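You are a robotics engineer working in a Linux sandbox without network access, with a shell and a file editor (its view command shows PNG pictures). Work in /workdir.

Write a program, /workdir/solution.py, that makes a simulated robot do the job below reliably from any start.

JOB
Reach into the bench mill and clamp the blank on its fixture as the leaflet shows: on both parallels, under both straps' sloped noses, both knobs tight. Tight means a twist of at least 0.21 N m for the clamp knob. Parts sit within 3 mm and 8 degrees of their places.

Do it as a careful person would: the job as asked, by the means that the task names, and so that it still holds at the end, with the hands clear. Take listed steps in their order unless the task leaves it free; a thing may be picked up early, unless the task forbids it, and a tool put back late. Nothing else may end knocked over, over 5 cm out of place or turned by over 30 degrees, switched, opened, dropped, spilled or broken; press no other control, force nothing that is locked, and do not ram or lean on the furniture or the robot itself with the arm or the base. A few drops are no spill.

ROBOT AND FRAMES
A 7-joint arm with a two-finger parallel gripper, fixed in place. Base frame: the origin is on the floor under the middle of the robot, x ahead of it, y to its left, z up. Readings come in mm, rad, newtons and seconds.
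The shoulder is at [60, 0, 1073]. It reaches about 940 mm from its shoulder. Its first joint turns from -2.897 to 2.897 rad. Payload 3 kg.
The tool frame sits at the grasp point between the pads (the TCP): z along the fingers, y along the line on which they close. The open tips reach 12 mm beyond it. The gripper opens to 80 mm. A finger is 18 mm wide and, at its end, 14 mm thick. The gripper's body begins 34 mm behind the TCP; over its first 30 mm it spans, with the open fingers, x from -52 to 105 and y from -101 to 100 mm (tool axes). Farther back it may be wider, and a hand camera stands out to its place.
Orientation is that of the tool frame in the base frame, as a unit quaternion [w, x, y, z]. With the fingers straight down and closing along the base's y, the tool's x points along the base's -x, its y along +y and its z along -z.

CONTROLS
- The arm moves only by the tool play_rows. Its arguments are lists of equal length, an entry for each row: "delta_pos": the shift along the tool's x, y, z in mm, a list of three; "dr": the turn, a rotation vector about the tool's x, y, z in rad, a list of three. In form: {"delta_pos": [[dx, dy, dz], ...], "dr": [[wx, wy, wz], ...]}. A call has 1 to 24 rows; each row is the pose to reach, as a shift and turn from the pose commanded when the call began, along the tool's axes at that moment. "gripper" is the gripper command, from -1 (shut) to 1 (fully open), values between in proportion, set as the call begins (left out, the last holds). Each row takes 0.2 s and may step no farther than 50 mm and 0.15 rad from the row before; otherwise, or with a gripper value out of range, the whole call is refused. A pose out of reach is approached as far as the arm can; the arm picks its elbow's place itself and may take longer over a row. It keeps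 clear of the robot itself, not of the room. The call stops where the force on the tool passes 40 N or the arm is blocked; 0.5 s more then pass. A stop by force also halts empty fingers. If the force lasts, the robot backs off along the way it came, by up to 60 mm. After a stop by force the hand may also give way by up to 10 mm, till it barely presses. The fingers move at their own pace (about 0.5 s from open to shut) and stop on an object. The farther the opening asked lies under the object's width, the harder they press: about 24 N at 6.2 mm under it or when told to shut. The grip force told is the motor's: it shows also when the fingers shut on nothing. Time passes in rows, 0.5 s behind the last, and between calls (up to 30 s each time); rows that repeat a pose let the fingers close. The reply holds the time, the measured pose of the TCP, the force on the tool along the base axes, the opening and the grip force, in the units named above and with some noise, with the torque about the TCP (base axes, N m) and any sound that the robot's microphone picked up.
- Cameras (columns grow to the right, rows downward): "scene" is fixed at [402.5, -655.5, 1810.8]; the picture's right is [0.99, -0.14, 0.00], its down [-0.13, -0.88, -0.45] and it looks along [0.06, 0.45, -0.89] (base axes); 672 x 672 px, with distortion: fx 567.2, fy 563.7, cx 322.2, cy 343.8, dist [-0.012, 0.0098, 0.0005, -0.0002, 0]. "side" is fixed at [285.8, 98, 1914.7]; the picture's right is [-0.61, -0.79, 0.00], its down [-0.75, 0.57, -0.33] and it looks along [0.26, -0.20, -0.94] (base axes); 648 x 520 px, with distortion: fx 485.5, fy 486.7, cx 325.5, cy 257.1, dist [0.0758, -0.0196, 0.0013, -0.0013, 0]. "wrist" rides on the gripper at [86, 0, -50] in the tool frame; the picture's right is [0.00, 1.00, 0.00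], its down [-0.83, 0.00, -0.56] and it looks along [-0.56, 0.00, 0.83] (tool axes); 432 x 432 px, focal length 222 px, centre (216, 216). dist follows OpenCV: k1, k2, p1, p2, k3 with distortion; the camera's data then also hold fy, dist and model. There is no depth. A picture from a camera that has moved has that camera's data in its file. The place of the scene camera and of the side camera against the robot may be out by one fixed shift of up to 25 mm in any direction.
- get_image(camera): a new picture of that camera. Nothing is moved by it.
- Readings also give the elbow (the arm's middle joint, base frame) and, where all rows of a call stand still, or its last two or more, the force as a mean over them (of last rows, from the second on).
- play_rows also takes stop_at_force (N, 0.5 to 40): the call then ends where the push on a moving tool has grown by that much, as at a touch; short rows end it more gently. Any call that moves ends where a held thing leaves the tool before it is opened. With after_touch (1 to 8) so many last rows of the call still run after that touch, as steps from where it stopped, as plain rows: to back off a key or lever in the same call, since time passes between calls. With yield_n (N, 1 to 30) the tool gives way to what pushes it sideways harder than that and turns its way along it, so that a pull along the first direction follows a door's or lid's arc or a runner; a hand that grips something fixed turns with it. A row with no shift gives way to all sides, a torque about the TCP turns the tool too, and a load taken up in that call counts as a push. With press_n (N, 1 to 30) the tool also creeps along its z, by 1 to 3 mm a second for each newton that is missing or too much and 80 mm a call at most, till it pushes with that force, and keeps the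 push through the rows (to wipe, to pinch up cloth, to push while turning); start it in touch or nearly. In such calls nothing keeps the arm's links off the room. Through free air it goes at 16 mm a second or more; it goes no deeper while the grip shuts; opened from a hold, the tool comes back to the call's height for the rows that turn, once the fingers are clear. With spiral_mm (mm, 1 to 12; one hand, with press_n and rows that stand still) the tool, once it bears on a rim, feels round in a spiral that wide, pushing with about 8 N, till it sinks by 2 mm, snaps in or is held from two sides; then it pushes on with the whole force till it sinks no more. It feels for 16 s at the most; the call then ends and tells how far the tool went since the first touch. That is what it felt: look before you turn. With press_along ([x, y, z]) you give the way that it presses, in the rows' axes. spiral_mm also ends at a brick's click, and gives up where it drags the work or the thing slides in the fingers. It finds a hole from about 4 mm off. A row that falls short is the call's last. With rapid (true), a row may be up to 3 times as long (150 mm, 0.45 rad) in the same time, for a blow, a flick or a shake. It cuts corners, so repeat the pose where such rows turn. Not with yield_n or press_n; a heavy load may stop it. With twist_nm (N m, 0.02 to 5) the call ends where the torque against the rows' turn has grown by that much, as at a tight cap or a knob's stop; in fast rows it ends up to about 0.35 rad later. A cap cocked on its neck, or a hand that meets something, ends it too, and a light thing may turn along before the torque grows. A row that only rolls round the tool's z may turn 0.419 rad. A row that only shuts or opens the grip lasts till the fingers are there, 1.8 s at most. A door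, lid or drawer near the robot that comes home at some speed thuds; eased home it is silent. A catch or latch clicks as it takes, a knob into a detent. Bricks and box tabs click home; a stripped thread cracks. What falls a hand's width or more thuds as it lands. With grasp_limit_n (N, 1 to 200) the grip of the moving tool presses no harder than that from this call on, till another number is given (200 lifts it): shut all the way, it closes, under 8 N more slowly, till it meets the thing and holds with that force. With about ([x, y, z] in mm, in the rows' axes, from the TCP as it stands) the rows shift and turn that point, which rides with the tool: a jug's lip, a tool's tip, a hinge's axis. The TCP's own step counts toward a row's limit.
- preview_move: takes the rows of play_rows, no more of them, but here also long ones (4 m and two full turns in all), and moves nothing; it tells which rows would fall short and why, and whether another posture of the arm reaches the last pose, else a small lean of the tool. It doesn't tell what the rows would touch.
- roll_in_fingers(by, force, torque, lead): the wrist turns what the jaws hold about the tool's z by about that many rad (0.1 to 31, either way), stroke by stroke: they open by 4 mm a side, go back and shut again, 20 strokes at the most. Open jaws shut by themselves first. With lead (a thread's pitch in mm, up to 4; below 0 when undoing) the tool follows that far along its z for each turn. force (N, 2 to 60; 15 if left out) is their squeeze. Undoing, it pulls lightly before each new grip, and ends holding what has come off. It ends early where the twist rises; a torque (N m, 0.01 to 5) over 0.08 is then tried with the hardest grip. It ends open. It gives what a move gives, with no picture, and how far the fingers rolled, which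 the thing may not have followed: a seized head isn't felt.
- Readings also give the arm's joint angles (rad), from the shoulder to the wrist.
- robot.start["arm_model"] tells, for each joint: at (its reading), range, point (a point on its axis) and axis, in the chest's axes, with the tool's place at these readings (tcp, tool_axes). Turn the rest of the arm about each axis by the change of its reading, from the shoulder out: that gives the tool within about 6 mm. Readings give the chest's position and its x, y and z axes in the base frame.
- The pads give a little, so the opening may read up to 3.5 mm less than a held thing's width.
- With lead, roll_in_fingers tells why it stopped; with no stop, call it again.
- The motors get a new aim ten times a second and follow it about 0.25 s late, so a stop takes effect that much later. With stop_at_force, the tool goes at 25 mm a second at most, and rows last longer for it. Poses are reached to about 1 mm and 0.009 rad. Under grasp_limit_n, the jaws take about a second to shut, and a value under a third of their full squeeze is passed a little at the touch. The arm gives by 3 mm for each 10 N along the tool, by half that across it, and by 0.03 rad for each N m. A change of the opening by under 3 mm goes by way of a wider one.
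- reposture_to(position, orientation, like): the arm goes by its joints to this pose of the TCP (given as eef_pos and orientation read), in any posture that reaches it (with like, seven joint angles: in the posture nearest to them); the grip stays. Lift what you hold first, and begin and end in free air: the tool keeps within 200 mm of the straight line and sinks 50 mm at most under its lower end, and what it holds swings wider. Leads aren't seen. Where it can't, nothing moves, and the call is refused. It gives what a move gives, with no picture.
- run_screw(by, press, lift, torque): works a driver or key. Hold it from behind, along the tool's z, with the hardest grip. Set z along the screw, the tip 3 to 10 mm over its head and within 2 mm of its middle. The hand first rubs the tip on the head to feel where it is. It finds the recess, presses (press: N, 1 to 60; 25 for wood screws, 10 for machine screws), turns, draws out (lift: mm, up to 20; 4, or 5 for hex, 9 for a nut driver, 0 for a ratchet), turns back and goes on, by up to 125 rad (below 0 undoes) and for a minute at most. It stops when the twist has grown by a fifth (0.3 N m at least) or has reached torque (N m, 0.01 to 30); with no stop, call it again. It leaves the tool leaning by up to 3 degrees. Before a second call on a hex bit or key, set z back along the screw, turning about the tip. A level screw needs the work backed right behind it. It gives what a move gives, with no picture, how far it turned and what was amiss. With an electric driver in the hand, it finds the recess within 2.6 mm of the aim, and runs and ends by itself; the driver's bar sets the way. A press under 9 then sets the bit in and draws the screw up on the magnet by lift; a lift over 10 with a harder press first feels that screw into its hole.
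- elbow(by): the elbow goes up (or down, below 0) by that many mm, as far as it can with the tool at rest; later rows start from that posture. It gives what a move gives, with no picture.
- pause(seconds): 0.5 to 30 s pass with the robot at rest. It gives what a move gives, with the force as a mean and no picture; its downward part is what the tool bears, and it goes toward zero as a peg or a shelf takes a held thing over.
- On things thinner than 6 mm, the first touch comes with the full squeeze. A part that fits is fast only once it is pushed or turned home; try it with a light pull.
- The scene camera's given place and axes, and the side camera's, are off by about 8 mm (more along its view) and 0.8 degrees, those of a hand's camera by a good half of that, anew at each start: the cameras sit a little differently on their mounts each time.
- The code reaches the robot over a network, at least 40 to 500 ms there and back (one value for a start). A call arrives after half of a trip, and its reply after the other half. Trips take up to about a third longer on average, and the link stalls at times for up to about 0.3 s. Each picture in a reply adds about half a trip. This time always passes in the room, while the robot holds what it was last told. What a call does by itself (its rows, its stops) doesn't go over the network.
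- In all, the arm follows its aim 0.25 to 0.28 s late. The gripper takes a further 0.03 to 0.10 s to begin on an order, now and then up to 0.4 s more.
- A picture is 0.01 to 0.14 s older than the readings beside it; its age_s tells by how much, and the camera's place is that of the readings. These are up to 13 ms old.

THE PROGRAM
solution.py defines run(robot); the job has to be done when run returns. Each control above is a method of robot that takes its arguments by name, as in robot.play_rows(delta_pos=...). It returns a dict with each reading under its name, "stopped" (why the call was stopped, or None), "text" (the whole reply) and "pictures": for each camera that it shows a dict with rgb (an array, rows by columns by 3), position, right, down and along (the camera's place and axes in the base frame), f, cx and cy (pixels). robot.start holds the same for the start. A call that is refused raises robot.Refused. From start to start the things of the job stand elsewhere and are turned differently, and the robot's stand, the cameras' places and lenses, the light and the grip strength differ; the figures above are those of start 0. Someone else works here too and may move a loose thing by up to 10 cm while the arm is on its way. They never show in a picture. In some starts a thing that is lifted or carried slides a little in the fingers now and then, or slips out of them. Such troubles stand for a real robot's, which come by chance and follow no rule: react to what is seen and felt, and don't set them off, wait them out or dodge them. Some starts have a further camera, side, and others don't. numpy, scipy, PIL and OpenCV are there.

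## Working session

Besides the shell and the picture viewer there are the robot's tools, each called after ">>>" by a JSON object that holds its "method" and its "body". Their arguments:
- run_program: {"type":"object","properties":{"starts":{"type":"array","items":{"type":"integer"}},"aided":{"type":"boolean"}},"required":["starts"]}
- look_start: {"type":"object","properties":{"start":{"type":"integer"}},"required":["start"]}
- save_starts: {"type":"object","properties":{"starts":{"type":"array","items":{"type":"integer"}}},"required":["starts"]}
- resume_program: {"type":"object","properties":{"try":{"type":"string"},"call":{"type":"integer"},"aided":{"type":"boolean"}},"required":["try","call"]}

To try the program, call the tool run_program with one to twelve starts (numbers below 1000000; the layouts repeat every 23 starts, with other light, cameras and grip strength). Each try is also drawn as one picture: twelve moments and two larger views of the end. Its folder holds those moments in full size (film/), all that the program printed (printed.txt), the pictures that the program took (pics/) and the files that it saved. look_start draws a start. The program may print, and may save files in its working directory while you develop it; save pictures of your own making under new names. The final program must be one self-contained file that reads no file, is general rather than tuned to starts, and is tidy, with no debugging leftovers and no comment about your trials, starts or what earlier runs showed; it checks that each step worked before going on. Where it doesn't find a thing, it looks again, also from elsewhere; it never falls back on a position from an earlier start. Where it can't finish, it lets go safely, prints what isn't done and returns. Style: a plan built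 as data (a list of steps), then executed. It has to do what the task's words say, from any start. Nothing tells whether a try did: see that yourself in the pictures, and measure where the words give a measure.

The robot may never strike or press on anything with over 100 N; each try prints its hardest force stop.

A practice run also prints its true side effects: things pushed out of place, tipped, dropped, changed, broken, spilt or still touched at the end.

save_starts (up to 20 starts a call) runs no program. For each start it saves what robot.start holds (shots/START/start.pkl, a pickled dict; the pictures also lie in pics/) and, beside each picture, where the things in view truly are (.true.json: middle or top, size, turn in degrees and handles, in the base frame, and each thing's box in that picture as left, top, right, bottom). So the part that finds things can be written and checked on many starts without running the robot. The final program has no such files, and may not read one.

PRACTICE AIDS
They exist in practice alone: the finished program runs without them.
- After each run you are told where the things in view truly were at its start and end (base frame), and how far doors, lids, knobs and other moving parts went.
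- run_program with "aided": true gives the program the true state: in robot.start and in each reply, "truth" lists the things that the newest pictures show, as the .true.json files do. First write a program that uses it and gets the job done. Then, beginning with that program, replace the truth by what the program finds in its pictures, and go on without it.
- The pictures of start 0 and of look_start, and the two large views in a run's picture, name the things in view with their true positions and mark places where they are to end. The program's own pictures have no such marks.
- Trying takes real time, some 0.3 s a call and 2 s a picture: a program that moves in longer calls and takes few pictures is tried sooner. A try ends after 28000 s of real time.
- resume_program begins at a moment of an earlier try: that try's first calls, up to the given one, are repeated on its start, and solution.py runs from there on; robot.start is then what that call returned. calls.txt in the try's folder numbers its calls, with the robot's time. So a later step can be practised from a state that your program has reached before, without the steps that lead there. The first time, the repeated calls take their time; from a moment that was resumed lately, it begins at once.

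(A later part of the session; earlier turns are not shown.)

```bash
cd /workdir; cat src/a_head.py src/e_arm.py
```

```text
"""Clamp a blank on the fixture of a bench mill: two parallels, the blank, two straps, two knobs.

Lengths are in mm, angles in rad, poses are 4 x 4 matrices. The mill's frame has its origin in the
middle of the fixture plate's top, x into the mill, y to the left and z up.
"""
import contextlib
import heapq
import itertools
from dataclasses import dataclass, replace
from typing import Callable

import cv2
import numpy as np
from scipy.ndimage import gaussian_filter, map_coordinates
from scipy.spatial import ConvexHull
from scipy.spatial.transform import Rotation

X, Y, Z = np.eye(3)
QUARTER = np.pi / 2

BENCH_HEIGHT = 740.0
BENCH = -100.0
STUD_Y, STUD_TOP = 62.0, 60.0
POCKET_X = 17.0


class Trouble(Exception):
    """A step did not work out."""


class Lost(Exception):
    """The held part has left the fingers."""


# ---------------------------------------------------------------------------------------------- poses

def pose(position=(0, 0, 0), turn=(0, 0, 0)):
    """The pose at a position, turned by a rotation vector; also for many at once."""
    position, turn = np.broadcast_arrays(np.asarray(position, float), np.asarray(turn, float))
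    result = np.tile(np.eye(4), position.shape[:-1] + (1, 1))
    result[..., :3, :3] = Rotation.from_rotvec(turn.copy()).as_matrix()
    result[..., :3, 3] = position
    return result


def about(axis, angle):
    return pose(turn=np.multiply.outer(angle, axis))


def inverse(frame):
    return np.linalg.inv(frame)


def apply(frame, points):
    return np.asarray(points) @ frame[:3, :3].T + frame[:3, 3]


def apply_each(frames, points):
    return points @ frames[:, :3, :3].transpose(0, 2, 1) + frames[:, None, :3, 3]


def lowest(frames, points):
    """The height of the lowest of the points that ride with a frame, for each of its poses."""
    return (frames[..., 2, :3] @ points.T).min(-1) + frames[..., 2, 3]


def turn_of(frame):
    return Rotation.from_matrix(frame[:3, :3]).as_rotvec()


def shifted(frame, shift):
    return pose(shift) @ frame


def apart(first, second):
    """The distance and the angle between two poses."""
    step = inverse(first) @ second
    return np.linalg.norm(step[:3, 3]), np.linalg.norm(turn_of(step))


def shares_of(step, shares):
    """Poses that lie these shares of the way along a step."""
    return pose(np.outer(shares, step[:3, 3]), np.outer(shares, turn_of(step)))


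def hand_pose(position, heading, pitch=0.0, roll=0.0):
    """Fingers down with the camera facing along heading; a pitch above 0 swings the tips that way."""
    return pose(position) @ about(Z, heading) @ about(Y, np.pi - pitch) @ about(X, roll)


def lattice(*axes):
    return np.stack(np.meshgrid(*axes, indexing="ij"), -1).reshape(-1, len(axes)).astype(float)


def unit(vectors):
    return vectors / np.maximum(np.linalg.norm(vectors, axis=-1, keepdims=True), 1e-9)


def direction(angle):
    return np.stack([np.cos(angle), np.sin(angle), np.zeros_like(angle)], -1)


def box_points(xs, ys, zs, spacing):
    """Points on the surface of a box."""
    points = lattice(*(np.linspace(*span, int(np.ceil(abs(span[1] - span[0]) / spacing)) + 1) for span in (xs, ys, zs)))
    return points[((points == points.min(0)) | (points == points.max(0))).any(1)]


def extruded(outline, ys):
    return np.array([(x, y, z) for x, z in outline for y in ys], float)


def turned(outline, count=24):
    """The corners of a round body with this outline of radii and heights."""
    angles = np.arange(count) * 2 * np.pi / count
    return np.array([radius * direction(angle) + height * Z for radius, height in outline for angle in angles])


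def solid(points, bevels=()):
    """A convex solid as its planes. Planes with the normals in `bevels` make distances from its edges truer."""
    planes = np.unique(ConvexHull(points).equations.round(6), axis=0)
    return np.vstack([planes, *([*normal, -(points @ normal).max()] for normal in bevels)])


def box(xs, ys, zs):
    return solid(lattice(xs, ys, zs))


def both_sides(points, bevels=()):
    return [solid(points, bevels) * (1, side, 1, 1) for side in (1, -1)]


def distance(points, solids):
    """A lower bound of each point's distance from the nearest solid; below 0 inside."""
    flat = np.reshape(points, (-1, 3))
    found = [np.min([(planes[:, :3] @ some.T + planes[:, 3:]).max(0) for planes in solids], 0)
             for some in np.array_split(flat, len(flat) // 8000 + 1)]
    return np.concatenate(found).reshape(np.shape(points)[:-1])


def behind(eyes, points, planes):
    """For each eye and point, whether the solid is in the way."""
    near = planes[:, :3] @ points.T + planes[:, 3:]
    far = (eyes @ planes[:, :3].T + planes[:, 3])[:, :, None]
    crossing = near / (near - far + 1e-9)
    enters = np.where(near > 0, np.where(far > 0, 2, crossing), 0).max(1)
    return enters < np.where((near <= 0) & (far > 0), crossing, 1).min(1)


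def hidden(eye, points, solids):
    return np.any([behind(eye[None], points, planes)[0] for planes in solids], 0)


# -------------------------------------------------------------------------------------------- the arm

STRETCHED_ELBOW = 0.5
JOINT_ROOM = 0.06
TURN_PACE, ROLL_PACE = 0.125, 0.25


class Chain:
    """The arm's kinematics, for many postures at once."""

    def __init__(self, start):
        model, chest = start["arm_model"], np.array(start["chest position"], float)
        self.at, self.limits = np.array(model["at"]), np.array(model["range"])
        self.limits[3, 0] = STRETCHED_ELBOW
        self.points, self.axes = np.array(model["point"]) + chest, unit(np.array(model["axis"]))
        self.tool = pose(model["tcp"] + chest, Rotation.from_matrix(np.transpose(model["tool_axes"])).as_rotvec())

    def forward(self, postures):
        """The tool's poses, and a point on and the direction of each joint's axis."""
        frame, points, axes = np.tile(np.eye(4), (len(postures), 1, 1)), [], []
        for point, axis, angle in zip(self.points, self.axes, (postures - self.at).T):
            points.append(frame[:, :3, :3] @ point + frame[:, :3, 3])
            axes.append(frame[:, :3, :3] @ axis)
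            frame[:, :3, :3] = frame[:, :3, :3] @ Rotation.from_rotvec(angle[:, None] * axis).as_matrix()
            frame[:, :3, 3] = points[-1] - frame[:, :3, :3] @ point
        return frame @ self.tool, np.stack(points, 1), np.stack(axes, 1)

    def misses(self, postures, goals):
        """How far the tool is from each goal, and how fast each joint changes that."""
        tool, points, axes = self.forward(postures)
        turn = Rotation.from_matrix(goals[:, :3, :3] @ tool[:, :3, :3].transpose(0, 2, 1)).as_rotvec()
        rates = np.concatenate([np.cross(axes, tool[:, None, :3, 3] - points) / 300, axes], 2)
        return np.hstack([(goals - tool)[:, :3, 3] / 300, turn]), rates

    def bearing(self, positions):
        return np.arctan2(*(positions[..., :2] - self.points[0, :2]).T[::-1])

    def solve(self, goals):
        """Postures with the elbow up for these poses, and the room (rad) to the nearest joint limit.

        For a pose out of reach the room is well below 0.
        """
        goals = np.array(goals).reshape(-1, 4, 4)
        heading = np.arctan2(-goals[:, 0, 1], goals[:, 1, 1])
        middle, free = self.limits[6].mean(), [0, 1, 3, 4, 5, 6]
        postures = np.tile([0, 0.4, 0, 1.7, 0, 1.0, 0], (len(goals), 1))
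        postures[:, 0] = self.bearing(goals[:, :3, 3])
        postures[:, 6] = (postures[:, 0] - heading - middle + np.pi) % (2 * np.pi) - np.pi + middle
        for _ in range(18):
            error, rates = self.misses(postures, goals)
            if abs(error).max() < 1e-4:
                break
            rates = rates[:, free]
            step = np.linalg.solve(rates @ rates.transpose(0, 2, 1) + 1e-3 * np.eye(6), rates @ error[..., None])
            postures[:, free] += np.clip(step[..., 0], -0.3, 0.3)
            postures[:, 3] = np.maximum(postures[:, 3], STRETCHED_ELBOW)
        room = np.minimum(postures - self.limits[:, 0], self.limits[:, 1] - postures).min(1)
        error = abs(error).max(1)
        return postures, np.where(error < 1e-3, room, -0.07 - error)

    def track(self, posture, path):
        """The postures of an arm that follows a path of the tool with the least motion of its joints."""
        found = []
        for goal in path:
            (error,), (rates,) = self.misses(posture[None], goal[None])
            step = np.linalg.pinv(rates.T) @ error
            free = (posture + step > self.limits[:, 0]) & (posture + step < self.limits[:, 1])
            posture = posture + np.linalg.pinv(rates.T * free, 0.01) @ error
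            found.append(posture)
        return np.array(found)


HAND_BODY = np.vstack([box_points((-21, 21), (-101, 101), (-36, -36), 7),
                       box_points((-23, 23), (-102, 102), (-46, -58), 16),
                       box_points((-31, 31), (-103, 103), (-70, -105), 25),
                       box_points((-30, 30), (-100, 100), (-125, -165), 40),
                       box_points((-52, -32), (-26, 26), (-46, -104), 13),
                       apply(CAMERA_IN_TOOL, box_points((-14, 14), (-12, 12), (-24, -6), 7)),
                       np.linspace((35, 0, -85), (78, 0, -58), 6)])
FINGER = np.vstack([box_points((-9, 9), (0, 14), (-8, 12), 5), box_points((-10, 10), (7, 26), (-36, -20), 8)])
BENCH_TOP = box((-220, 450), (-760, 760), (BENCH - 30, BENCH))
MILL_BODY = [box((-150, 400), (-210, 210), (BENCH, -50)),
             box((-150, -134), (-210, 210), (BENCH, -20)),
             box((180, 400), (-200, 200), (-60, 372)),
             solid(extruded([(185, 372), (240, 810), (400, 810), (400, 372)], (-213, 213))),
             *both_sides(extruded([(-135, -60), (-135, -20), (190, 372), (400, 372), (400, -60)], (194, 210)),
                         bevels=lattice([-0.544], (-0.707, 0.707), [0.451])),
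             *both_sides(extruded([(103, 240), (123, 240), (195, 565), (220, 565)], (175, 195)))]
FIXTURE_BODY = [box((-80, 80), (-150, 150), (-60, -16)),
                box((-55, 55), (-115, 115), (-20, 0)),
                *both_sides(lattice((-4, 4), (STUD_Y - 4, STUD_Y + 4), (0, STUD_TOP))),
                *both_sides(lattice((-17, 17), (78, 95), (0, 47))),
                *both_sides(lattice((-4, 4), (41, 49), (0, 28))),
                *both_sides(lattice((25, 33), (24, 32), (0, 28))),
                *both_sides(lattice((-33, -25), (24, 32), (0, 28)))]
BACK_OF_BENCH = solid(lattice((330, 600), [-210], (BENCH, 100)).tolist() + lattice((240, 600), [-760], (BENCH, 100)).tolist())
ROOM_FOR_LEAFLET = solid(apply(mill_pose([185, 230, BENCH, 0.45]), LEAFLET_BODY * (1, 1.3, 1)))


def hand_points(opening):
    finger = FINGER + opening / 2 * Y
    return np.vstack([HAND_BODY, finger, finger * (1, -1, 1)])


def gaps(frames, points, solids, enough=10.0):
    """How far points that ride with a frame stay from the solids (up to `enough`), for each of its poses."""
    frames = np.reshape(frames, (-1, 4, 4))
    found = np.full(len(frames), float(enough))
    bounds = apply_each(frames, lattice(*zip(points.min(0), points.max(0))))
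    for planes in solids:
        near = np.flatnonzero((bounds @ planes[:, :3].T + planes[:, 3]).min(1).max(1) < found)
        for some in np.array_split(near, len(near) // 8 + 1) if len(near) else ():
            local = planes @ frames[some]
            found[some] = np.minimum(found[some], (local[..., :3] @ points.T + local[..., 3:]).max(1).min(1))
    return found


def arm_gaps(chain, mill, postures, solids):
    """How far the wrist and forearm stay from the solids (mill's frame), for each posture."""
    tool, points, axes = chain.forward(postures)
    elbow, wrist, side = points[:, 3], points[:, 5], axes[:, 5]
    balls = [(tool[:, :3, 3] - back * tool[:, :3, 2], 48) for back in (135, 170, 205, 245)]
    balls += [(wrist + share * (elbow - wrist), 58) for share in (0, 0.5, 0.7, 0.9)]
    balls += [(wrist + share * (elbow - wrist) + out * side, 52) for share, out in ((0, 80), (0.15, 75), (0.33, 55))]
    return np.min([distance(apply(inverse(mill), centre), solids) - radius for centre, radius in balls], 0)


class Arm:
    """Moves the robot to poses in the base frame and keeps its latest readings."""

    def __init__(self, robot):
        self.robot, self.chain = robot, Chain(robot.start)
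        self.mount, self.aim, self.held_width = np.zeros(6), np.eye(4), 0.0
        self.gains = white_balance(robot.start["pictures"]["wrist"])
        self.note(robot.start)
        self.aim = self.tool

    def note(self, reply):
        w, *vector = reply["orientation"]
        self.tool = pose(reply["eef_pos"], Rotation.from_quat([*vector, w]).as_rotvec())
        self.reply, self.opening, self.joints = reply, reply["width"], np.array(reply["joint angles"])
        gap, angle = apart(self.aim, self.tool)
        if "lies on the row's line" in (reply["stopped"] or "") and angle < 0.02:
            self.aim = shifted(self.aim, self.tool[:3, 3] - self.aim[:3, 3])
        elif reply["stopped"] or gap > 4 or angle > 0.025:
            self.aim = self.tool
        if self.held_width and (self.opening < self.held_width - 5 or "left the tool" in (reply["stopped"] or "")):
            raise Lost
        return reply

    def as_picture(self, camera, data):
        if camera != "wrist":
            return Picture(data)
        return Picture(data, self.tool[:3, 3], self.mount, self.opening, self.gains)

    def look(self, camera="wrist"):
        return self.as_picture(camera, self.robot.get_image(camera=camera)["pictures"][camera])

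    def rows(self, poses, **options):
        steps = [inverse(self.aim) @ goal for goal in poses]
        self.aim = poses[-1]
        return self.note(self.robot.play_rows(delta_pos=[step[:3, 3].tolist() for step in steps],
                                              dr=[turn_of(step).tolist() for step in steps], **options))

    def follow(self, path, **options):
        """Pass through these poses, one a row, and come to rest. Tells whether nothing stopped the move."""
        path = np.array([*path, path[-1]])
        return not any(self.rows(rows, **options)["stopped"] for rows in np.array_split(path, (len(path) + 23) // 24))

    def line(self, goal, pace=25.0, **options):
        """Move straight to goal by `pace` mm a row."""
        step = inverse(self.aim) @ goal
        count = int(np.max(np.divide(apart(self.aim, goal), (pace, TURN_PACE)))) + 1
        return self.follow(self.aim @ shares_of(step, np.arange(1, count + 1) / count), **options)

    def roll(self, angle):
        """Turn about the tool's own axis."""
        return self.follow(self.aim @ about(Z, np.linspace(0, angle, int(abs(angle) / ROLL_PACE) + 2)[1:]))

    def swing(self, first, second, pace=40.0):
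        """Take the way that the tool takes as the joints go evenly from one posture to another."""
        rough = self.chain.forward(np.linspace(first, second, 21))[0]
        count = int(20 * np.max(np.divide([apart(*pair) for pair in zip(rough, rough[1:])], (pace, TURN_PACE)))) + 1
        path = self.chain.forward(np.linspace(first, second, count + 1))[0]
        return self.follow((path @ shares_of(inverse(path[0]) @ self.aim, np.linspace(1, 0, count + 1)))[1:])

    def settle(self, posture):
        """Bring the elbow back to where a posture has it; the tool ends where it is."""
        *vector, w = Rotation.from_matrix(self.aim[:3, :3]).as_quat().tolist()
        with contextlib.suppress(self.robot.Refused):
            self.note(self.robot.reposture_to(position=self.aim[:3, 3].tolist(), orientation=[w, *vector], like=posture.tolist()))

    def feel(self, goal, pace, force=4.0):
        """Move slowly toward goal, up to a touch. Tells whether something was touched."""
        return not self.line(goal, pace, stop_at_force=force)

    def press(self, path, force, **options):
        """Follow these poses while pressing downward."""
        reply = self.rows(path, press_n=force, press_along=(-Z @ self.aim[:3, :3]).tolist(), **options)
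        self.aim = self.tool
        return reply

    def grip(self, opening, **options):
        self.held_width = 0.0
        self.rows([self.aim] * 3, gripper=float(np.clip(opening / 40 - 1, -1, 1)), **options)
```

```bash
cd /workdir; cat tools/calls.py; cat tools/o.sh; cat tools/logwrap.py; python3 tools/calls.py 029_start106 344 362 2>&1 | cut -c1-260; ls runs | tail -15; cat runs/029_start106/calls.txt | sed -n 345,360p | cut -c1-300
```

```text
from db import *
def show(path,a,b):
    log=pickle.load(open(path+'/log.pkl','rb'))
    m=re.search(r'fixture at \[(.*?)\], turned (\S+)',open(path+'/out.txt').read()); M=pose([float(v) for v in m[1].split()],np.radians(float(m[2]))*Z)
    for i,(n,kw,r) in enumerate(log):
        if not a<=i<=b: continue
        if not isinstance(r,dict): print(i,n,r); continue
        o={k:v for k,v in kw.items() if k not in('delta_pos','dr','position','orientation','like','press_along')}
        s=''
        if 'eef_pos' in r:
            w,*v=r['orientation']; T=inverse(M)@pose(r['eef_pos'],Rotation.from_quat([*v,w]).as_rotvec()); h=np.arctan2(-T[0,1],T[1,1])
            s=f"t{r['t']} {T[:3,3].round(1)} h{np.degrees(h):.0f} p{np.arcsin(T[:3,2]@direction(h)):.2f} F{(np.array(r['wrist_force'])@M[:3,:3]).round(1)} T{(np.array(r['ft_torque'])@M[:3,:3]).round(2)} w{r['width']}"
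        print(i,n[:9],len(kw.get('dr',[])) or '',o or '',s,(r['stopped'] or '')[:45])
if __name__=='__main__': show(glob.glob('/workdir/runs/'+sys.argv[1]+'*')[0],int(sys.argv[2]),int(sys.argv[3]))
#!/bin/bash
# o.sh run [from] [to]
f=/workdir/runs/$1/out.txt
sed -E "s/'stops so far[^']*',? ?//" $f | grep -v -E '^done|(play_rows|reposture_to) +\[\]|touch \[\]' | sed -n "${2:-1},${3:-999}p" | cut -c1-${4:-150}
import pickle as _pickle
_out = []
_print = print
def print(*a):
    _out.append(' '.join(str(x) for x in a))
np.set_printoptions(suppress=True, linewidth=200)
_jobs, _states = [], {}
_init = Job.__init__
def _new(self, robot):
    _init(self, robot); _jobs.append(self)
Job.__init__ = _new
def _snap(i):
    for j in _jobs[:1]:
        P = lambda ps: [(KINDS.index(p.kind), p.frame.copy(), p.share, p.range) for p in ps]
        _states[i] = dict(mill=j.mill, leaflet=j.leaflet, load=j.load, loose=P(j.loose), seated=P(j.seated), mount=j.arm.mount.copy(), line=len(_out))
class _Logged:
    def __init__(self, robot):
        self._r = robot; self.start = robot.start; self.Refused = robot.Refused; self.log = [('start', {}, robot.start)]
    def __getattr__(self, name):
        f = getattr(self._r, name)
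        def call(**kw):
            _snap(len(self.log))
            try:
                r = f(**kw)
            except self.Refused as e:
                print('   REFUSED', name, e); self.log.append((name, kw, e.args)); raise
            self.log.append((name, kw, r))
            extra = [l for l in r['text'].split('\n') if not l.startswith('stopped in row') and l.split(':')[0] not in ('stops so far','stopped',"joints allow a turn about the tool's z of",'truth','t','eef_pos','orientation','wrist_force','ft_torque','width','grasp_force','joint angles','elbow','chest position','chest axes','taken','mean force')]
            if extra or (r['stopped'] and 'as much as was asked' not in r['stopped']): print('   #%d' % (len(self.log) - 1), name, (r['stopped'] or '').replace('the force on the tool changed by as much as was asked','touch').split(';')[0], extra or '')
            return r
        return call
_run = run
def run(robot):
    robot = _Logged(robot)
    try:
        _run(robot)
    finally:
        open('out.txt', 'w').write('\n'.join(_out) + '\n'); _print(_out[-1][:150])
        _snap(len(robot.log)); _pickle.dump(_states, open('states.pkl', 'wb'))
        _pickle.dump(robot.log, open('log.pkl', 'wb'))
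344 reposture   t725.8 [-105.2 -130.1  159.5] h127 p0.00 F[ 0.1 -0.9 -0.1] T[ 0.08 -0.02 -0.03] w31.3 
345 play_rows 6  t727.6 [  0.2 -63.   99.1] h135 p-0.00 F[-0.1  0.2 -0.7] T[0.05 0.01 0.03] w31.3 
346 get_image  {'camera': 'wrist'}  
347 play_rows 2  t729.0 [  0.5 -63.2  91. ] h135 p-0.00 F[ 0.9  0.2 -0.3] T[-0.03  0.02 -0.04] w31.3 
348 play_rows 3 {'stop_at_force': 4.0} t730.2 [  0.9 -63.1  81.7] h135 p-0.00 F[0.  0.4 0.1] T[-0.02 -0.02  0.  ] w31.3 
349 play_rows 10 {'stop_at_force': 4.0} t731.4 [  0.6 -62.4  79.8] h135 p-0.00 F[-1.3  1.4 -2.6] T[-0.02 -0.05  0.07] w31.3 stopped in row 3: the force on the tool chang
350 roll_in_f  {'by': np.float64(3.067), 'force': 20, 'torque': 0.3, 'lead': 1.25} t739.3 [  0.7 -64.   83.7] h-41 p0.01 F[ 0.2 -0.7 -0.7] T[0.01 0.05 0.  ] w48.6 
351 play_rows 13  t742.5 [  0.3 -63.7  84.8] h128 p-0.01 F[-0.2 -0.1  0.7] T[-0.04  0.01 -0.01] w48.6 
352 play_rows 2  t743.6 [  0.3 -62.6  79.5] h130 p-0.00 F[ 0.5  0.5 -0.2] T[-0.   -0.04  0.  ] w48.6 
353 roll_in_f  {'by': np.float64(2.9619999999999997), 'force': 20, 'torque': 0.3, 'lead': 1.25} t746.9 [  0.4 -62.6  79.5] h130 p-0.00 F[ 0.2 -0.5  1.3] T[-0.   -0.02  0.01] w0.0 the jaws are shut, and hold nothing
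354 play_rows 3 {'gripper': -1.0} t748.2 [  0.4 -62.7  79.5] h130 p-0.00 F[-0.6 -0.4  0.4] T[-0.02  0.01  0.01] w0.0 
355 play_rows 3 {'gripper': 0.1499999999999999} t749.6 [  0.4 -62.6  79.5] h130 p-0.00 F[-0.8  0.1  0.3] T[ 0.02 -0.    0.01] w45.8 
356 play_rows 4  t751.1 [  1.2 -62.5 149.8] h130 p-0.00 F[-1.1 -0.9 -0.3] T[-0.01  0.   -0.04] w45.8 
357 get_image  {'camera': 'wrist'}  
358 play_rows 16  t755.3 [-17.3 -72.4 131.7] h30 p0.30 F[-0.1 -0.5 -0.5] T[-0.01 -0.01 -0.01] w45.8 
359 get_image  {'camera': 'wrist'}  
360 play_rows 3 {'gripper': 1.0} t757.5 [-17.4 -72.3 131.6] h30 p0.30 F[-0.4 -0.2  0. ] T[0.02 0.04 0.03] w79.7 
361 play_rows 7  t759.7 [-108.7  -32.4  268.7] h-0 p0.00 F[-0.6 -1.3 -0.1] T[ 0.    0.   -0.01] w79.7 
362 reposture   t760.9 [-108.2  -32.3  269.6] h-0 p0.00 F[ 0.4 -0.8 -0.6] T[ 0.02 -0.   -0.01] w79.7 
027_start96
027_start97
028_start86
029_start100
029_start101
029_start102
029_start103
029_start104
029_start105
029_start106
029_start107
029_start53
029_start64
029_start98
029_start99
345 727.6 s play_rows
346 727.8 s get_image
347 729.0 s play_rows
348 730.2 s play_rows
349 731.4 s play_rows
350 739.3 s roll_in_fingers
351 742.5 s play_rows
352 743.6 s play_rows
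353 746.9 s roll_in_fingers
354 748.2 s play_rows
355 749.6 s play_rows
356 751.1 s play_rows
357 751.2 s get_image
358 755.3 s play_rows
359 755.4 s get_image
360 757.5 s play_rows
```

```bash
cd /workdir; cat src/d_parts.py
```

```text
# ------------------------------------------------------------------------------------------ the parts

def hull_edges(points):
    """A convex body's edge samples, once for each face, with its normal and its neighbour's appended."""
    hull, found = ConvexHull(points), []
    for triangle, own, neighbours in zip(hull.simplices, hull.equations[:, :3], hull.neighbors):
        for corner, other in enumerate(hull.equations[neighbours, :3]):
            if own @ other < 0.9999:
                start, end = points[np.delete(triangle, corner)]
                length = np.linalg.norm(end - start)
                count = int(7 + length / 10) if own @ other < 0.9 and length > 5 else max(int(length / 3), 1)
                edge = line_edge(start, end, unit(own @ other * own - other), count)
                found.append(np.hstack([edge, np.tile([*own, *other], (count, 1))]))
    return np.vstack(found)


class Kind:
    """A kind of part: x along it, z up as it is used, the origin in its middle.

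    `pieces` are convex bodies, the main one first. `rests` are the turns in which it can lie, the
    one in which it is used first. `twins` are the turns about z that change nothing. Let go with a
    lean of up to `settles`, it falls into the nearest rest.
    """

    def __init__(self, name, colour, pieces, rests, twins, settles, hole=0.0, bevel=0.0):
        self.name, self.colour, self.pieces, self.settles, self.bevel = name, colour, pieces, settles, bevel
        self.corners, self.solids = np.vstack(pieces), [solid(piece) for piece in pieces]
        self.half = abs(self.corners).max(0)
        self.twins = [pose(turn=angle * Z) for angle in np.arange(twins) * 2 * np.pi / twins]
        self.rests = [shifted(rest, -lowest(rest, self.corners) * Z) for rest in (pose(turn=turn) for turn in rests)]
        self.edges = hull_edges(pieces[0])
        self.outer = len(self.edges)
        for up in (Z, -Z) if hole else ():
            self.edges = np.vstack([self.edges, np.hstack([circle_edge(up * self.half, hole, True, 16), np.tile([*up, 0, 0, 0], (16, 1))])])
        self.points = np.unique(np.vstack([self.corners, self.edges[:self.outer, :3]]).round(1), axis=0)

    def facing(self, eyes, outline=False):
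        """For each eye (in the part's frame) which edge samples it sees, and where their bevels put them."""
        points, normals, neighbours = self.edges[:, :3], self.edges[:, 9:12], self.edges[:, 12:]
        own, other = (eyes @ some.T - (points * some).sum(1) for some in (normals, neighbours))
        crease = ((normals * neighbours).sum(1) < 0.9) & (own > other) & (not outline)
        inset = np.where(other > 0, 0.5, own + other > 0)[..., None]
        return (own > 0) & ((other <= 0) | crease), points - self.bevel * (inset * normals + (1 - inset) * neighbours)

    def seen_edges(self, frame, eye, outline):
        """The edge samples that face the eye; if `outline`, only those around the telling colour."""
        seen, points = self.facing(apply(inverse(frame), eye), outline)
        if outline:
            seen = self.edges[:, 9:12] @ frame[2, :3] > 0.7 if self.colour == "steel" else seen & self.edges[:, 12:].any(1)
        return np.hstack([points, self.edges[:, 3:]])[seen]


PARALLEL = Kind("parallel", "steel", [lattice((-38, 38), (-6, 6), (-12, 12))], [0 * X, QUARTER * X], 2, 0.2, bevel=1.2)
BLANK = Kind("blank", "steel", [lattice((-40, 40), (-24, 24), (-11, 11))], [0 * X, QUARTER * X], 2, 1.05, bevel=0.6)
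STRAP = Kind("strap", "blue", [extruded([(-30.5, -7), (30.5, -7), (30.5, -1), (15.6, 7), (-30.5, 7)], (-12, 12))],
             [0 * X, QUARTER * X, -QUARTER * X, np.pi * X], 1, 0.5, hole=5.2, bevel=0.4)
KNOB = Kind("knob", "red", [turned([(15.7, -1.5), (15.9, 10.3), (15, 12.5)]), turned([(9.1, -12.5), (9.1, -1.5)], 12)],
            [0 * X, QUARTER * Y, 1.065 * Y, np.pi * Y], 24, 0.3)
KINDS = [PARALLEL, BLANK, STRAP, KNOB]
PARALLEL_ABOVE_POCKET = Kind("parallel", "steel", [lattice((-38, 38), (-6, 6), (-5.5, 12))], [], 2, 0, bevel=0.6)


@dataclass(eq=False)
class Part:
    """A part, its pose in the mill's frame, the share of its edges found, and from how far it was seen.

    A `pinned` part was measured from several sides; any other is taken to lie level on the bench.
    """
    kind: Kind
    frame: np.ndarray
    share: float = 0.0
    range: float = np.inf
    pinned: bool = False

    @property
    def centre(self):
        return self.frame[:3, 3]

    @property
    def top(self):
        return apply(self.frame, self.kind.corners)[:, 2].max()

    @property
    def upright(self):
        return self.frame[2, 2] > 0.95

    @property
    def in_mill(self):
        return self.centre[0] > -150 and abs(self.centre[1]) < 205

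    def near(self, other):
        return self.kind.colour == other.kind.colour and np.linalg.norm(self.centre - other.centre) < 22

    def twin_nearest(self, frame):
        return min((self.frame @ twin for twin in self.kind.twins), key=lambda twin: apart(twin, frame)[1])

    def solid(self):
        return solid(apply(self.frame, self.kind.corners))


def contrast(picture, at, across, along, reach):
    """The change of colour across each sample, whichever way it goes."""
    return np.linalg.norm([profiles(picture.rgb[..., channel], at, across, along, reach) for channel in range(3)], axis=0)


def match_part(picture, kind, frame, reach, outline):
    """Model points, the pixels where the picture shows them, their normals, and the share found."""
    edges = kind.seen_edges(frame, picture.eye(), outline)
    at, across, along = edge_pixels(picture, frame, edges)
    usable = picture.holds(at) & ~picture.behind_fingers(apply(frame, edges[:, :3]))
    if outline:
        offset, clear = steepest(profiles(picture.likeness[kind.colour], at, across, along, reach), 0.15)
    else:
        offset, clear = steepest(contrast(picture, at, across, along, reach), 7.0)
    keep = usable & clear
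    share = (keep & (abs(offset) < 0.75)).sum() / max(usable.sum(), 0.5 * len(edges), 1)
    return edges[keep, :3], (at + offset[:, None] * across)[keep], across[keep], share


ON_A_LEVEL = np.array([8, 8, 0.01, 1e-4, 1e-4, 0.2])
ANY_WAY = np.array([2, 2, 2, 0.05, 0.05, 0.05])
COARSE_STAGES = [(5, True), (3, True)]
FINE_STAGES = [(2, False), (1.5, False)]


def fit_part(pictures, kind, frame, pivot, freedom, stages):
    """Fit a part's pose to its edges. `freedom` is how far it may shift along and turn about the pivot's axes.

    Gives the pose and the share of the edges that were found.
    """
    local, values = inverse(pivot) @ frame, np.zeros(6)

    def moved(trial):
        return pivot @ pose(trial[:3], trial[3:]) @ local

    def misses(trial):
        return np.concatenate([((picture.project(apply(moved(trial), points)) - pixels) * across).sum(1)
                               for picture, (points, pixels, across, _) in zip(pictures, found)])

    for reach, outline in stages:
        found = [match_part(picture, kind, moved(values), reach, outline) for picture in pictures]
        values = robust_fit(misses, values, 0, freedom, 0.25 * reach, 3)
    return moved(values), np.mean([match_part(picture, kind, moved(values), 1.5, False)[3] for picture in pictures])


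def edge_support(picture, kind, frames, blur=0.8, gate=1):
    """For each pose, how well (0 to 1) the part's edges lie on edges of the picture."""
    found, tensor = [], picture.edge_tensor(blur) * np.atleast_3d(gate)
    for some in np.array_split(frames, len(frames) // 500 + 1):
        seen, points = kind.facing(apply_each(inverse(some), picture.eye()[None])[:, 0])
        which, index = np.nonzero(seen)
        points = np.einsum("nij,nj->ni", some[which, :3, :3], points[seen]) + some[which, :3, 3]
        at = picture.project(points)
        x, y = unit(picture.project(points + np.einsum("nij,nj->ni", some[which, :3, :3], kind.edges[index, 3:6])) - at).T
        column, row = (at + 0.5).clip(0, picture.size - 1).astype(int).T
        xx, xy, yy = tensor[row, column].T
        strength = np.sqrt(((xx - yy) * (y * y - x * x) - 4 * xy * x * y).clip(0))
        found.append(np.bincount(which, strength / (strength + 0.03) * picture.holds(at), len(some)) / seen.sum(1).clip(1))
    return np.concatenate(found)


IN_FINGERS = np.array([0.1, 0.05, 0.3, 1e-3, 0.01, 1e-3])
SLIDES = lattice((-0.7, 0, 0.7), np.arange(-14, 2, 0.7), np.arange(-20, 21) * 0.02)
SHIFTS = lattice(np.arange(-30, 30, 0.7), np.arange(-9, 1, 1.5), np.arange(-6, 7) * 0.04)


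def fit_held(picture, kind, held):
    """A held part's pose in the tool's frame, and the share of its edges found.

    Between the pads it may have sunk and turned about them, or have been taken at another place.
    """
    pivot, across = picture.tool.copy(), picture.tool[:3, 1]
    pivot[:3, 0] = unit(np.cross(across, Z))
    pivot[:3, 2] = np.cross(pivot[:3, 0], across)
    best = held, 0.2
    for changes in (SLIDES, SHIFTS):
        shift, rise, turn = changes.T
        frames = pivot @ pose(np.c_[shift, 0 * shift, rise], np.outer(turn, Y)) @ inverse(pivot) @ picture.tool @ held
        scores = edge_support(picture, kind, frames) - 0.01 * np.minimum(abs(shift), 5) - 0.006 * abs(rise) - 0.25 * abs(turn)
        frame, share = fit_part([picture], kind, frames[scores.argmax()], pivot, IN_FINGERS, FINE_STAGES)
        if share > best[1] + 0.1:
            best = inverse(picture.tool) @ frame, share
        if share > 0.5:
            break
    return best


def filled(pixels, shape):
    """The mask of the pixels' convex hull."""
    polygon = cv2.convexHull(np.round(16 * np.clip(pixels, -2000, 2000)).astype(np.int32))
    return cv2.fillConvexPoly(np.zeros(shape, np.uint8), polygon, 1, cv2.LINE_8, 4)


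def stencil(picture, kind, frame, origin=(0, 0), shape=None):
    """1 where the picture should show the part's telling colour, -1 on the knob's hub in front of it."""
    main, *others = (apply(frame, piece) for piece in kind.pieces)
    shape = shape or picture.grey.shape
    mask = filled(picture.project(main[main[:, 2] > frame[2, 3]] if kind.colour == "steel" else main) - origin, shape)
    mask = mask.astype(np.float32)
    for piece in others:
        if (piece.mean(0) - main.mean(0)) @ (picture.eye() - main.mean(0)) > 0:
            mask *= 1 - 2.0 * filled(picture.project(piece) - origin, shape)
    return mask


def best_cover(picture, evidence, blob, kind, rest, level):
    """How much of the evidence near a blob a part lying on the level can cover, and at which pose."""
    rows, columns = np.nonzero(blob)
    height, middle = level + rest[2, 3], np.array([columns.mean(), rows.mean()])
    centre = picture.on_level(middle, height)
    scale = picture.focal[0] / max((centre - picture.eye()) @ picture.camera()[:3, 2], 50)
    radius = int(1.3 * scale * np.linalg.norm(kind.half)) + 2
    window = np.pad(evidence, radius)[rows.min():rows.max() + 2 * radius + 1, columns.min():columns.max() + 2 * radius + 1]
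    span = np.pi if kind is not KNOB else 2 * np.pi if abs(rest[2, 2]) < 0.9 else 0.1
    covers = []
    for yaw in np.arange(0, span, np.pi / 30):
        frame = pose(centre - rest[2, 3] * Z, yaw * Z) @ rest
        mask = stencil(picture, kind, frame, middle - radius, (2 * radius + 1,) * 2)
        _, cover, _, place = cv2.minMaxLoc(cv2.matchTemplate(window, mask, cv2.TM_CCORR))
        found = picture.on_level(np.add(place, (columns.min(), rows.min())), height)
        covers.append((cover, shifted(frame, found - centre)))
    return max(covers, key=lambda entry: entry[0])


def explain_blob(picture, evidence, blob, kinds, level):
    """A score of up to 1, and the kind and pose that explain a blob best."""
    guesses = [(*best_cover(picture, evidence, blob, kind, rest, level), kind) for kind in kinds for rest in kind.rests]
    most, results = max(guess[0] for guess in guesses), []
    for cover, rough, kind in guesses:
        for flip in ((0, np.pi) if kind is STRAP else (0,)) if cover >= 0.6 * most else ():
            start = pose(rough[:3, 3], flip * Z) @ shifted(rough, -rough[:3, 3])
            frame, share = fit_part([picture], kind, start, pose(start[:3, 3]), ON_A_LEVEL, COARSE_STAGES + FINE_STAGES)
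            mask = stencil(picture, kind, frame)
            rim = cv2.dilate(abs(mask), np.ones((9, 9))) > cv2.dilate(abs(mask), np.ones((3, 3)))
            fill = (evidence * mask).sum() / max(abs(mask).sum(), 1) - evidence[rim].clip(0).sum() / max(rim.sum(), 1)
            results.append(((share + fill) / 2 - 0.05 * (frame[2, 2] < 0.95), kind, frame))
    return max(results, key=lambda result: result[0], default=(0, None, None))


def colour_evidence(picture, mill, colour, solids, region):
    """For each pixel from -1 to 1 whether it has the colour; 0 where that tells nothing."""
    pixels = lattice(*(range(0, size, 2) for size in picture.size[::-1]))[:, ::-1]
    spots = picture.on_level(pixels, mill[2, 3] + BENCH + (0 if colour == "steel" else 12))
    local, eye = apply(inverse(mill), spots), apply(inverse(mill), picture.eye())
    known = (distance(local, [region]) < 45) & ~hidden(eye, local, solids) & ~picture.behind_fingers(spots)
    if colour == "steel":
        known &= distance(local, [BENCH_TOP]) < 1
    known = cv2.resize(known.reshape(picture.size[::-1] // 2).astype(np.uint8), picture.size)
    return (2 * picture.likeness[colour] - 1).astype(np.float32) * cv2.erode(known, np.ones((3, 3)))


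def find_parts(picture, mill, solids, region):
    """The parts that the picture shows lying on the bench within a region, where no solid hides them."""
    found = []
    for colour in picture.likeness:
        evidence = colour_evidence(picture, mill, colour, solids, region)
        alike = [kind for kind in KINDS if kind.colour == colour]
        for _ in range(7):
            patches = cv2.morphologyEx((evidence > 0).astype(np.uint8), cv2.MORPH_OPEN, np.ones((3, 3)))
            _, labels, stats, _ = cv2.connectedComponentsWithStats(patches)
            areas = np.r_[0, stats[1:, cv2.CC_STAT_AREA]]
            if areas.max() < 40:
                break
            blob = labels == areas.argmax()
            score, kind, frame = explain_blob(picture, evidence, blob, alike, mill[2, 3] + BENCH)
            if score > 0.5:
                found.append(Part(kind, inverse(mill) @ frame, match_part(picture, kind, frame, 1.5, False)[3]))
                blob = cv2.dilate(filled(picture.project(apply(frame, kind.corners)), blob.shape), np.ones((3, 3))) > 0
            evidence[blob] = 0
    return [part for part in found if distance(part.centre, [region]) <= 0]
```

```bash
cd /workdir; ls tools /tmp/*.py; cat tools/build.py; grep -n "def restore" -A22 tools/db.py; grep -l "states.pkl" tools/*.py /tmp/*.py
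```

```text
/tmp/a.py
/tmp/d.py
/tmp/e.py
/tmp/k1.py
/tmp/l.py
/tmp/sol_keep.py
/tmp/v.py

tools:
aims.py
base.py
build.py
cal0.npy
cal0.py
calls.py
coarse.pkl
coarse.py
db.py
ed.py
ef.py
geo.py
kin.py
leaflets.pkl
logwrap.py
mont.py
o.sh
pic.py
seq.sh
sol.py
t_cal.py
t_det.py
t_dist.py
t_drop.py
t_fall.py
t_h2.py
t_held.py
t_k.py
t_map.py
t_p2.py
t_plan.py
t_s.py
t_s2.py
t_seen.py
t_sim.py
t_turn.py
t_v1.py
t_w.py
x_drag.py
x_drop.py
x_elbow.py
x_probe.py
x_survey.py
x_wall.py
import glob,sys
def clean(): return ''.join(open(f).read() for f in sorted(glob.glob('/workdir/src/[a-z]_*.py'))).rstrip()+'\n'
if __name__=='__main__':
    s=clean(); open('/workdir/tools/sol.py','w').write(s)
    for extra in sys.argv[1:]: s+='\n\n'+open(extra).read()
    open('/workdir/solution.py','w').write(s)
45:def restore(run,call=None,log=None):
46-    """the job as it stood just before this call"""
47-    import os
48-    log=log or load(run); call=len(log) if call is None else call
49-    j=Job(Dummy(log[0][2])); f=f'/workdir/runs/{run}/states.pkl'
50-    if os.path.exists(f):
51-        st=pickle.load(open(f,'rb'))[call]; P=lambda ps:[Part(KINDS[k],*r) for k,*r in ps]
52-        j.mill,j.leaflet,j.load,j.loose,j.seated=st['mill'],st['leaflet'],st['load'],P(st['loose']),P(st['seated']); j.arm.mount[:]=st['mount']
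53-    else:
54-        m=re.search(r'fixture at \[(.*?)\], turned (\S+)',open(f'/workdir/runs/{run}/out.txt').read()); j.mill=pose([float(v) for v in m[1].split()],np.radians(float(m[2]))*Z)
55-        j.leaflet=pickle.load(open('/workdir/tools/leaflets.pkl','rb'))[int(run.split('start')[1])%23]
56-        j.log=log; ps=[pic_at(j,i) for i,l in enumerate(log) if l[0]=='get_image'][:7]; pl=np.r_[j.mill[:3,3],turn_of(j.mill)[2]]; fit_fixture(ps,[search_fixture(p,pl,14,.015) for p in ps],j.arm.mount)
57-    j.arm.note([r for _,_,r in log[:call] if isinstance(r,dict) and 'eef_pos' in r][-1]); j.log=log
58-    return j
59-def pic_at(j,i):
60-    last=[r for _,_,r in j.log[:i] if isinstance(r,dict) and 'eef_pos' in r][-1]
61-    return Picture(j.log[i][2]['pictures']['wrist'],np.array(last['eef_pos']),j.arm.mount,last['width'],j.arm.gains)
62-def things(j,i,name=''):
63-    T=j.log[i][2]['truth']; T=T['things'] if isinstance(T,dict) else T
64-    return [(t['name'],apply(inverse(j.mill),t['centre']).round(1).tolist(),round(t['yaw']-np.degrees(turn_of(j.mill)[2])),t.get('tilt')) for t in T if name in t['name']]
65-def hp(T):
66-    h=np.arctan2(-T[0,1],T[1,1]); return f'{T[:3,3].round()} h{np.degrees(h):.0f} p{np.arcsin(T[:3,2]@direction(h)):.2f} r{np.arcsin(T[2,1]):.2f}'
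67-def quat_pose(p,q): w,*v=q; return pose(p,Rotation.from_quat([*v,w]).as_rotvec())
tools/db.py
tools/logwrap.py
tools/t_det.py
tools/t_seen.py
/tmp/a.py
/tmp/sol_keep.py
```

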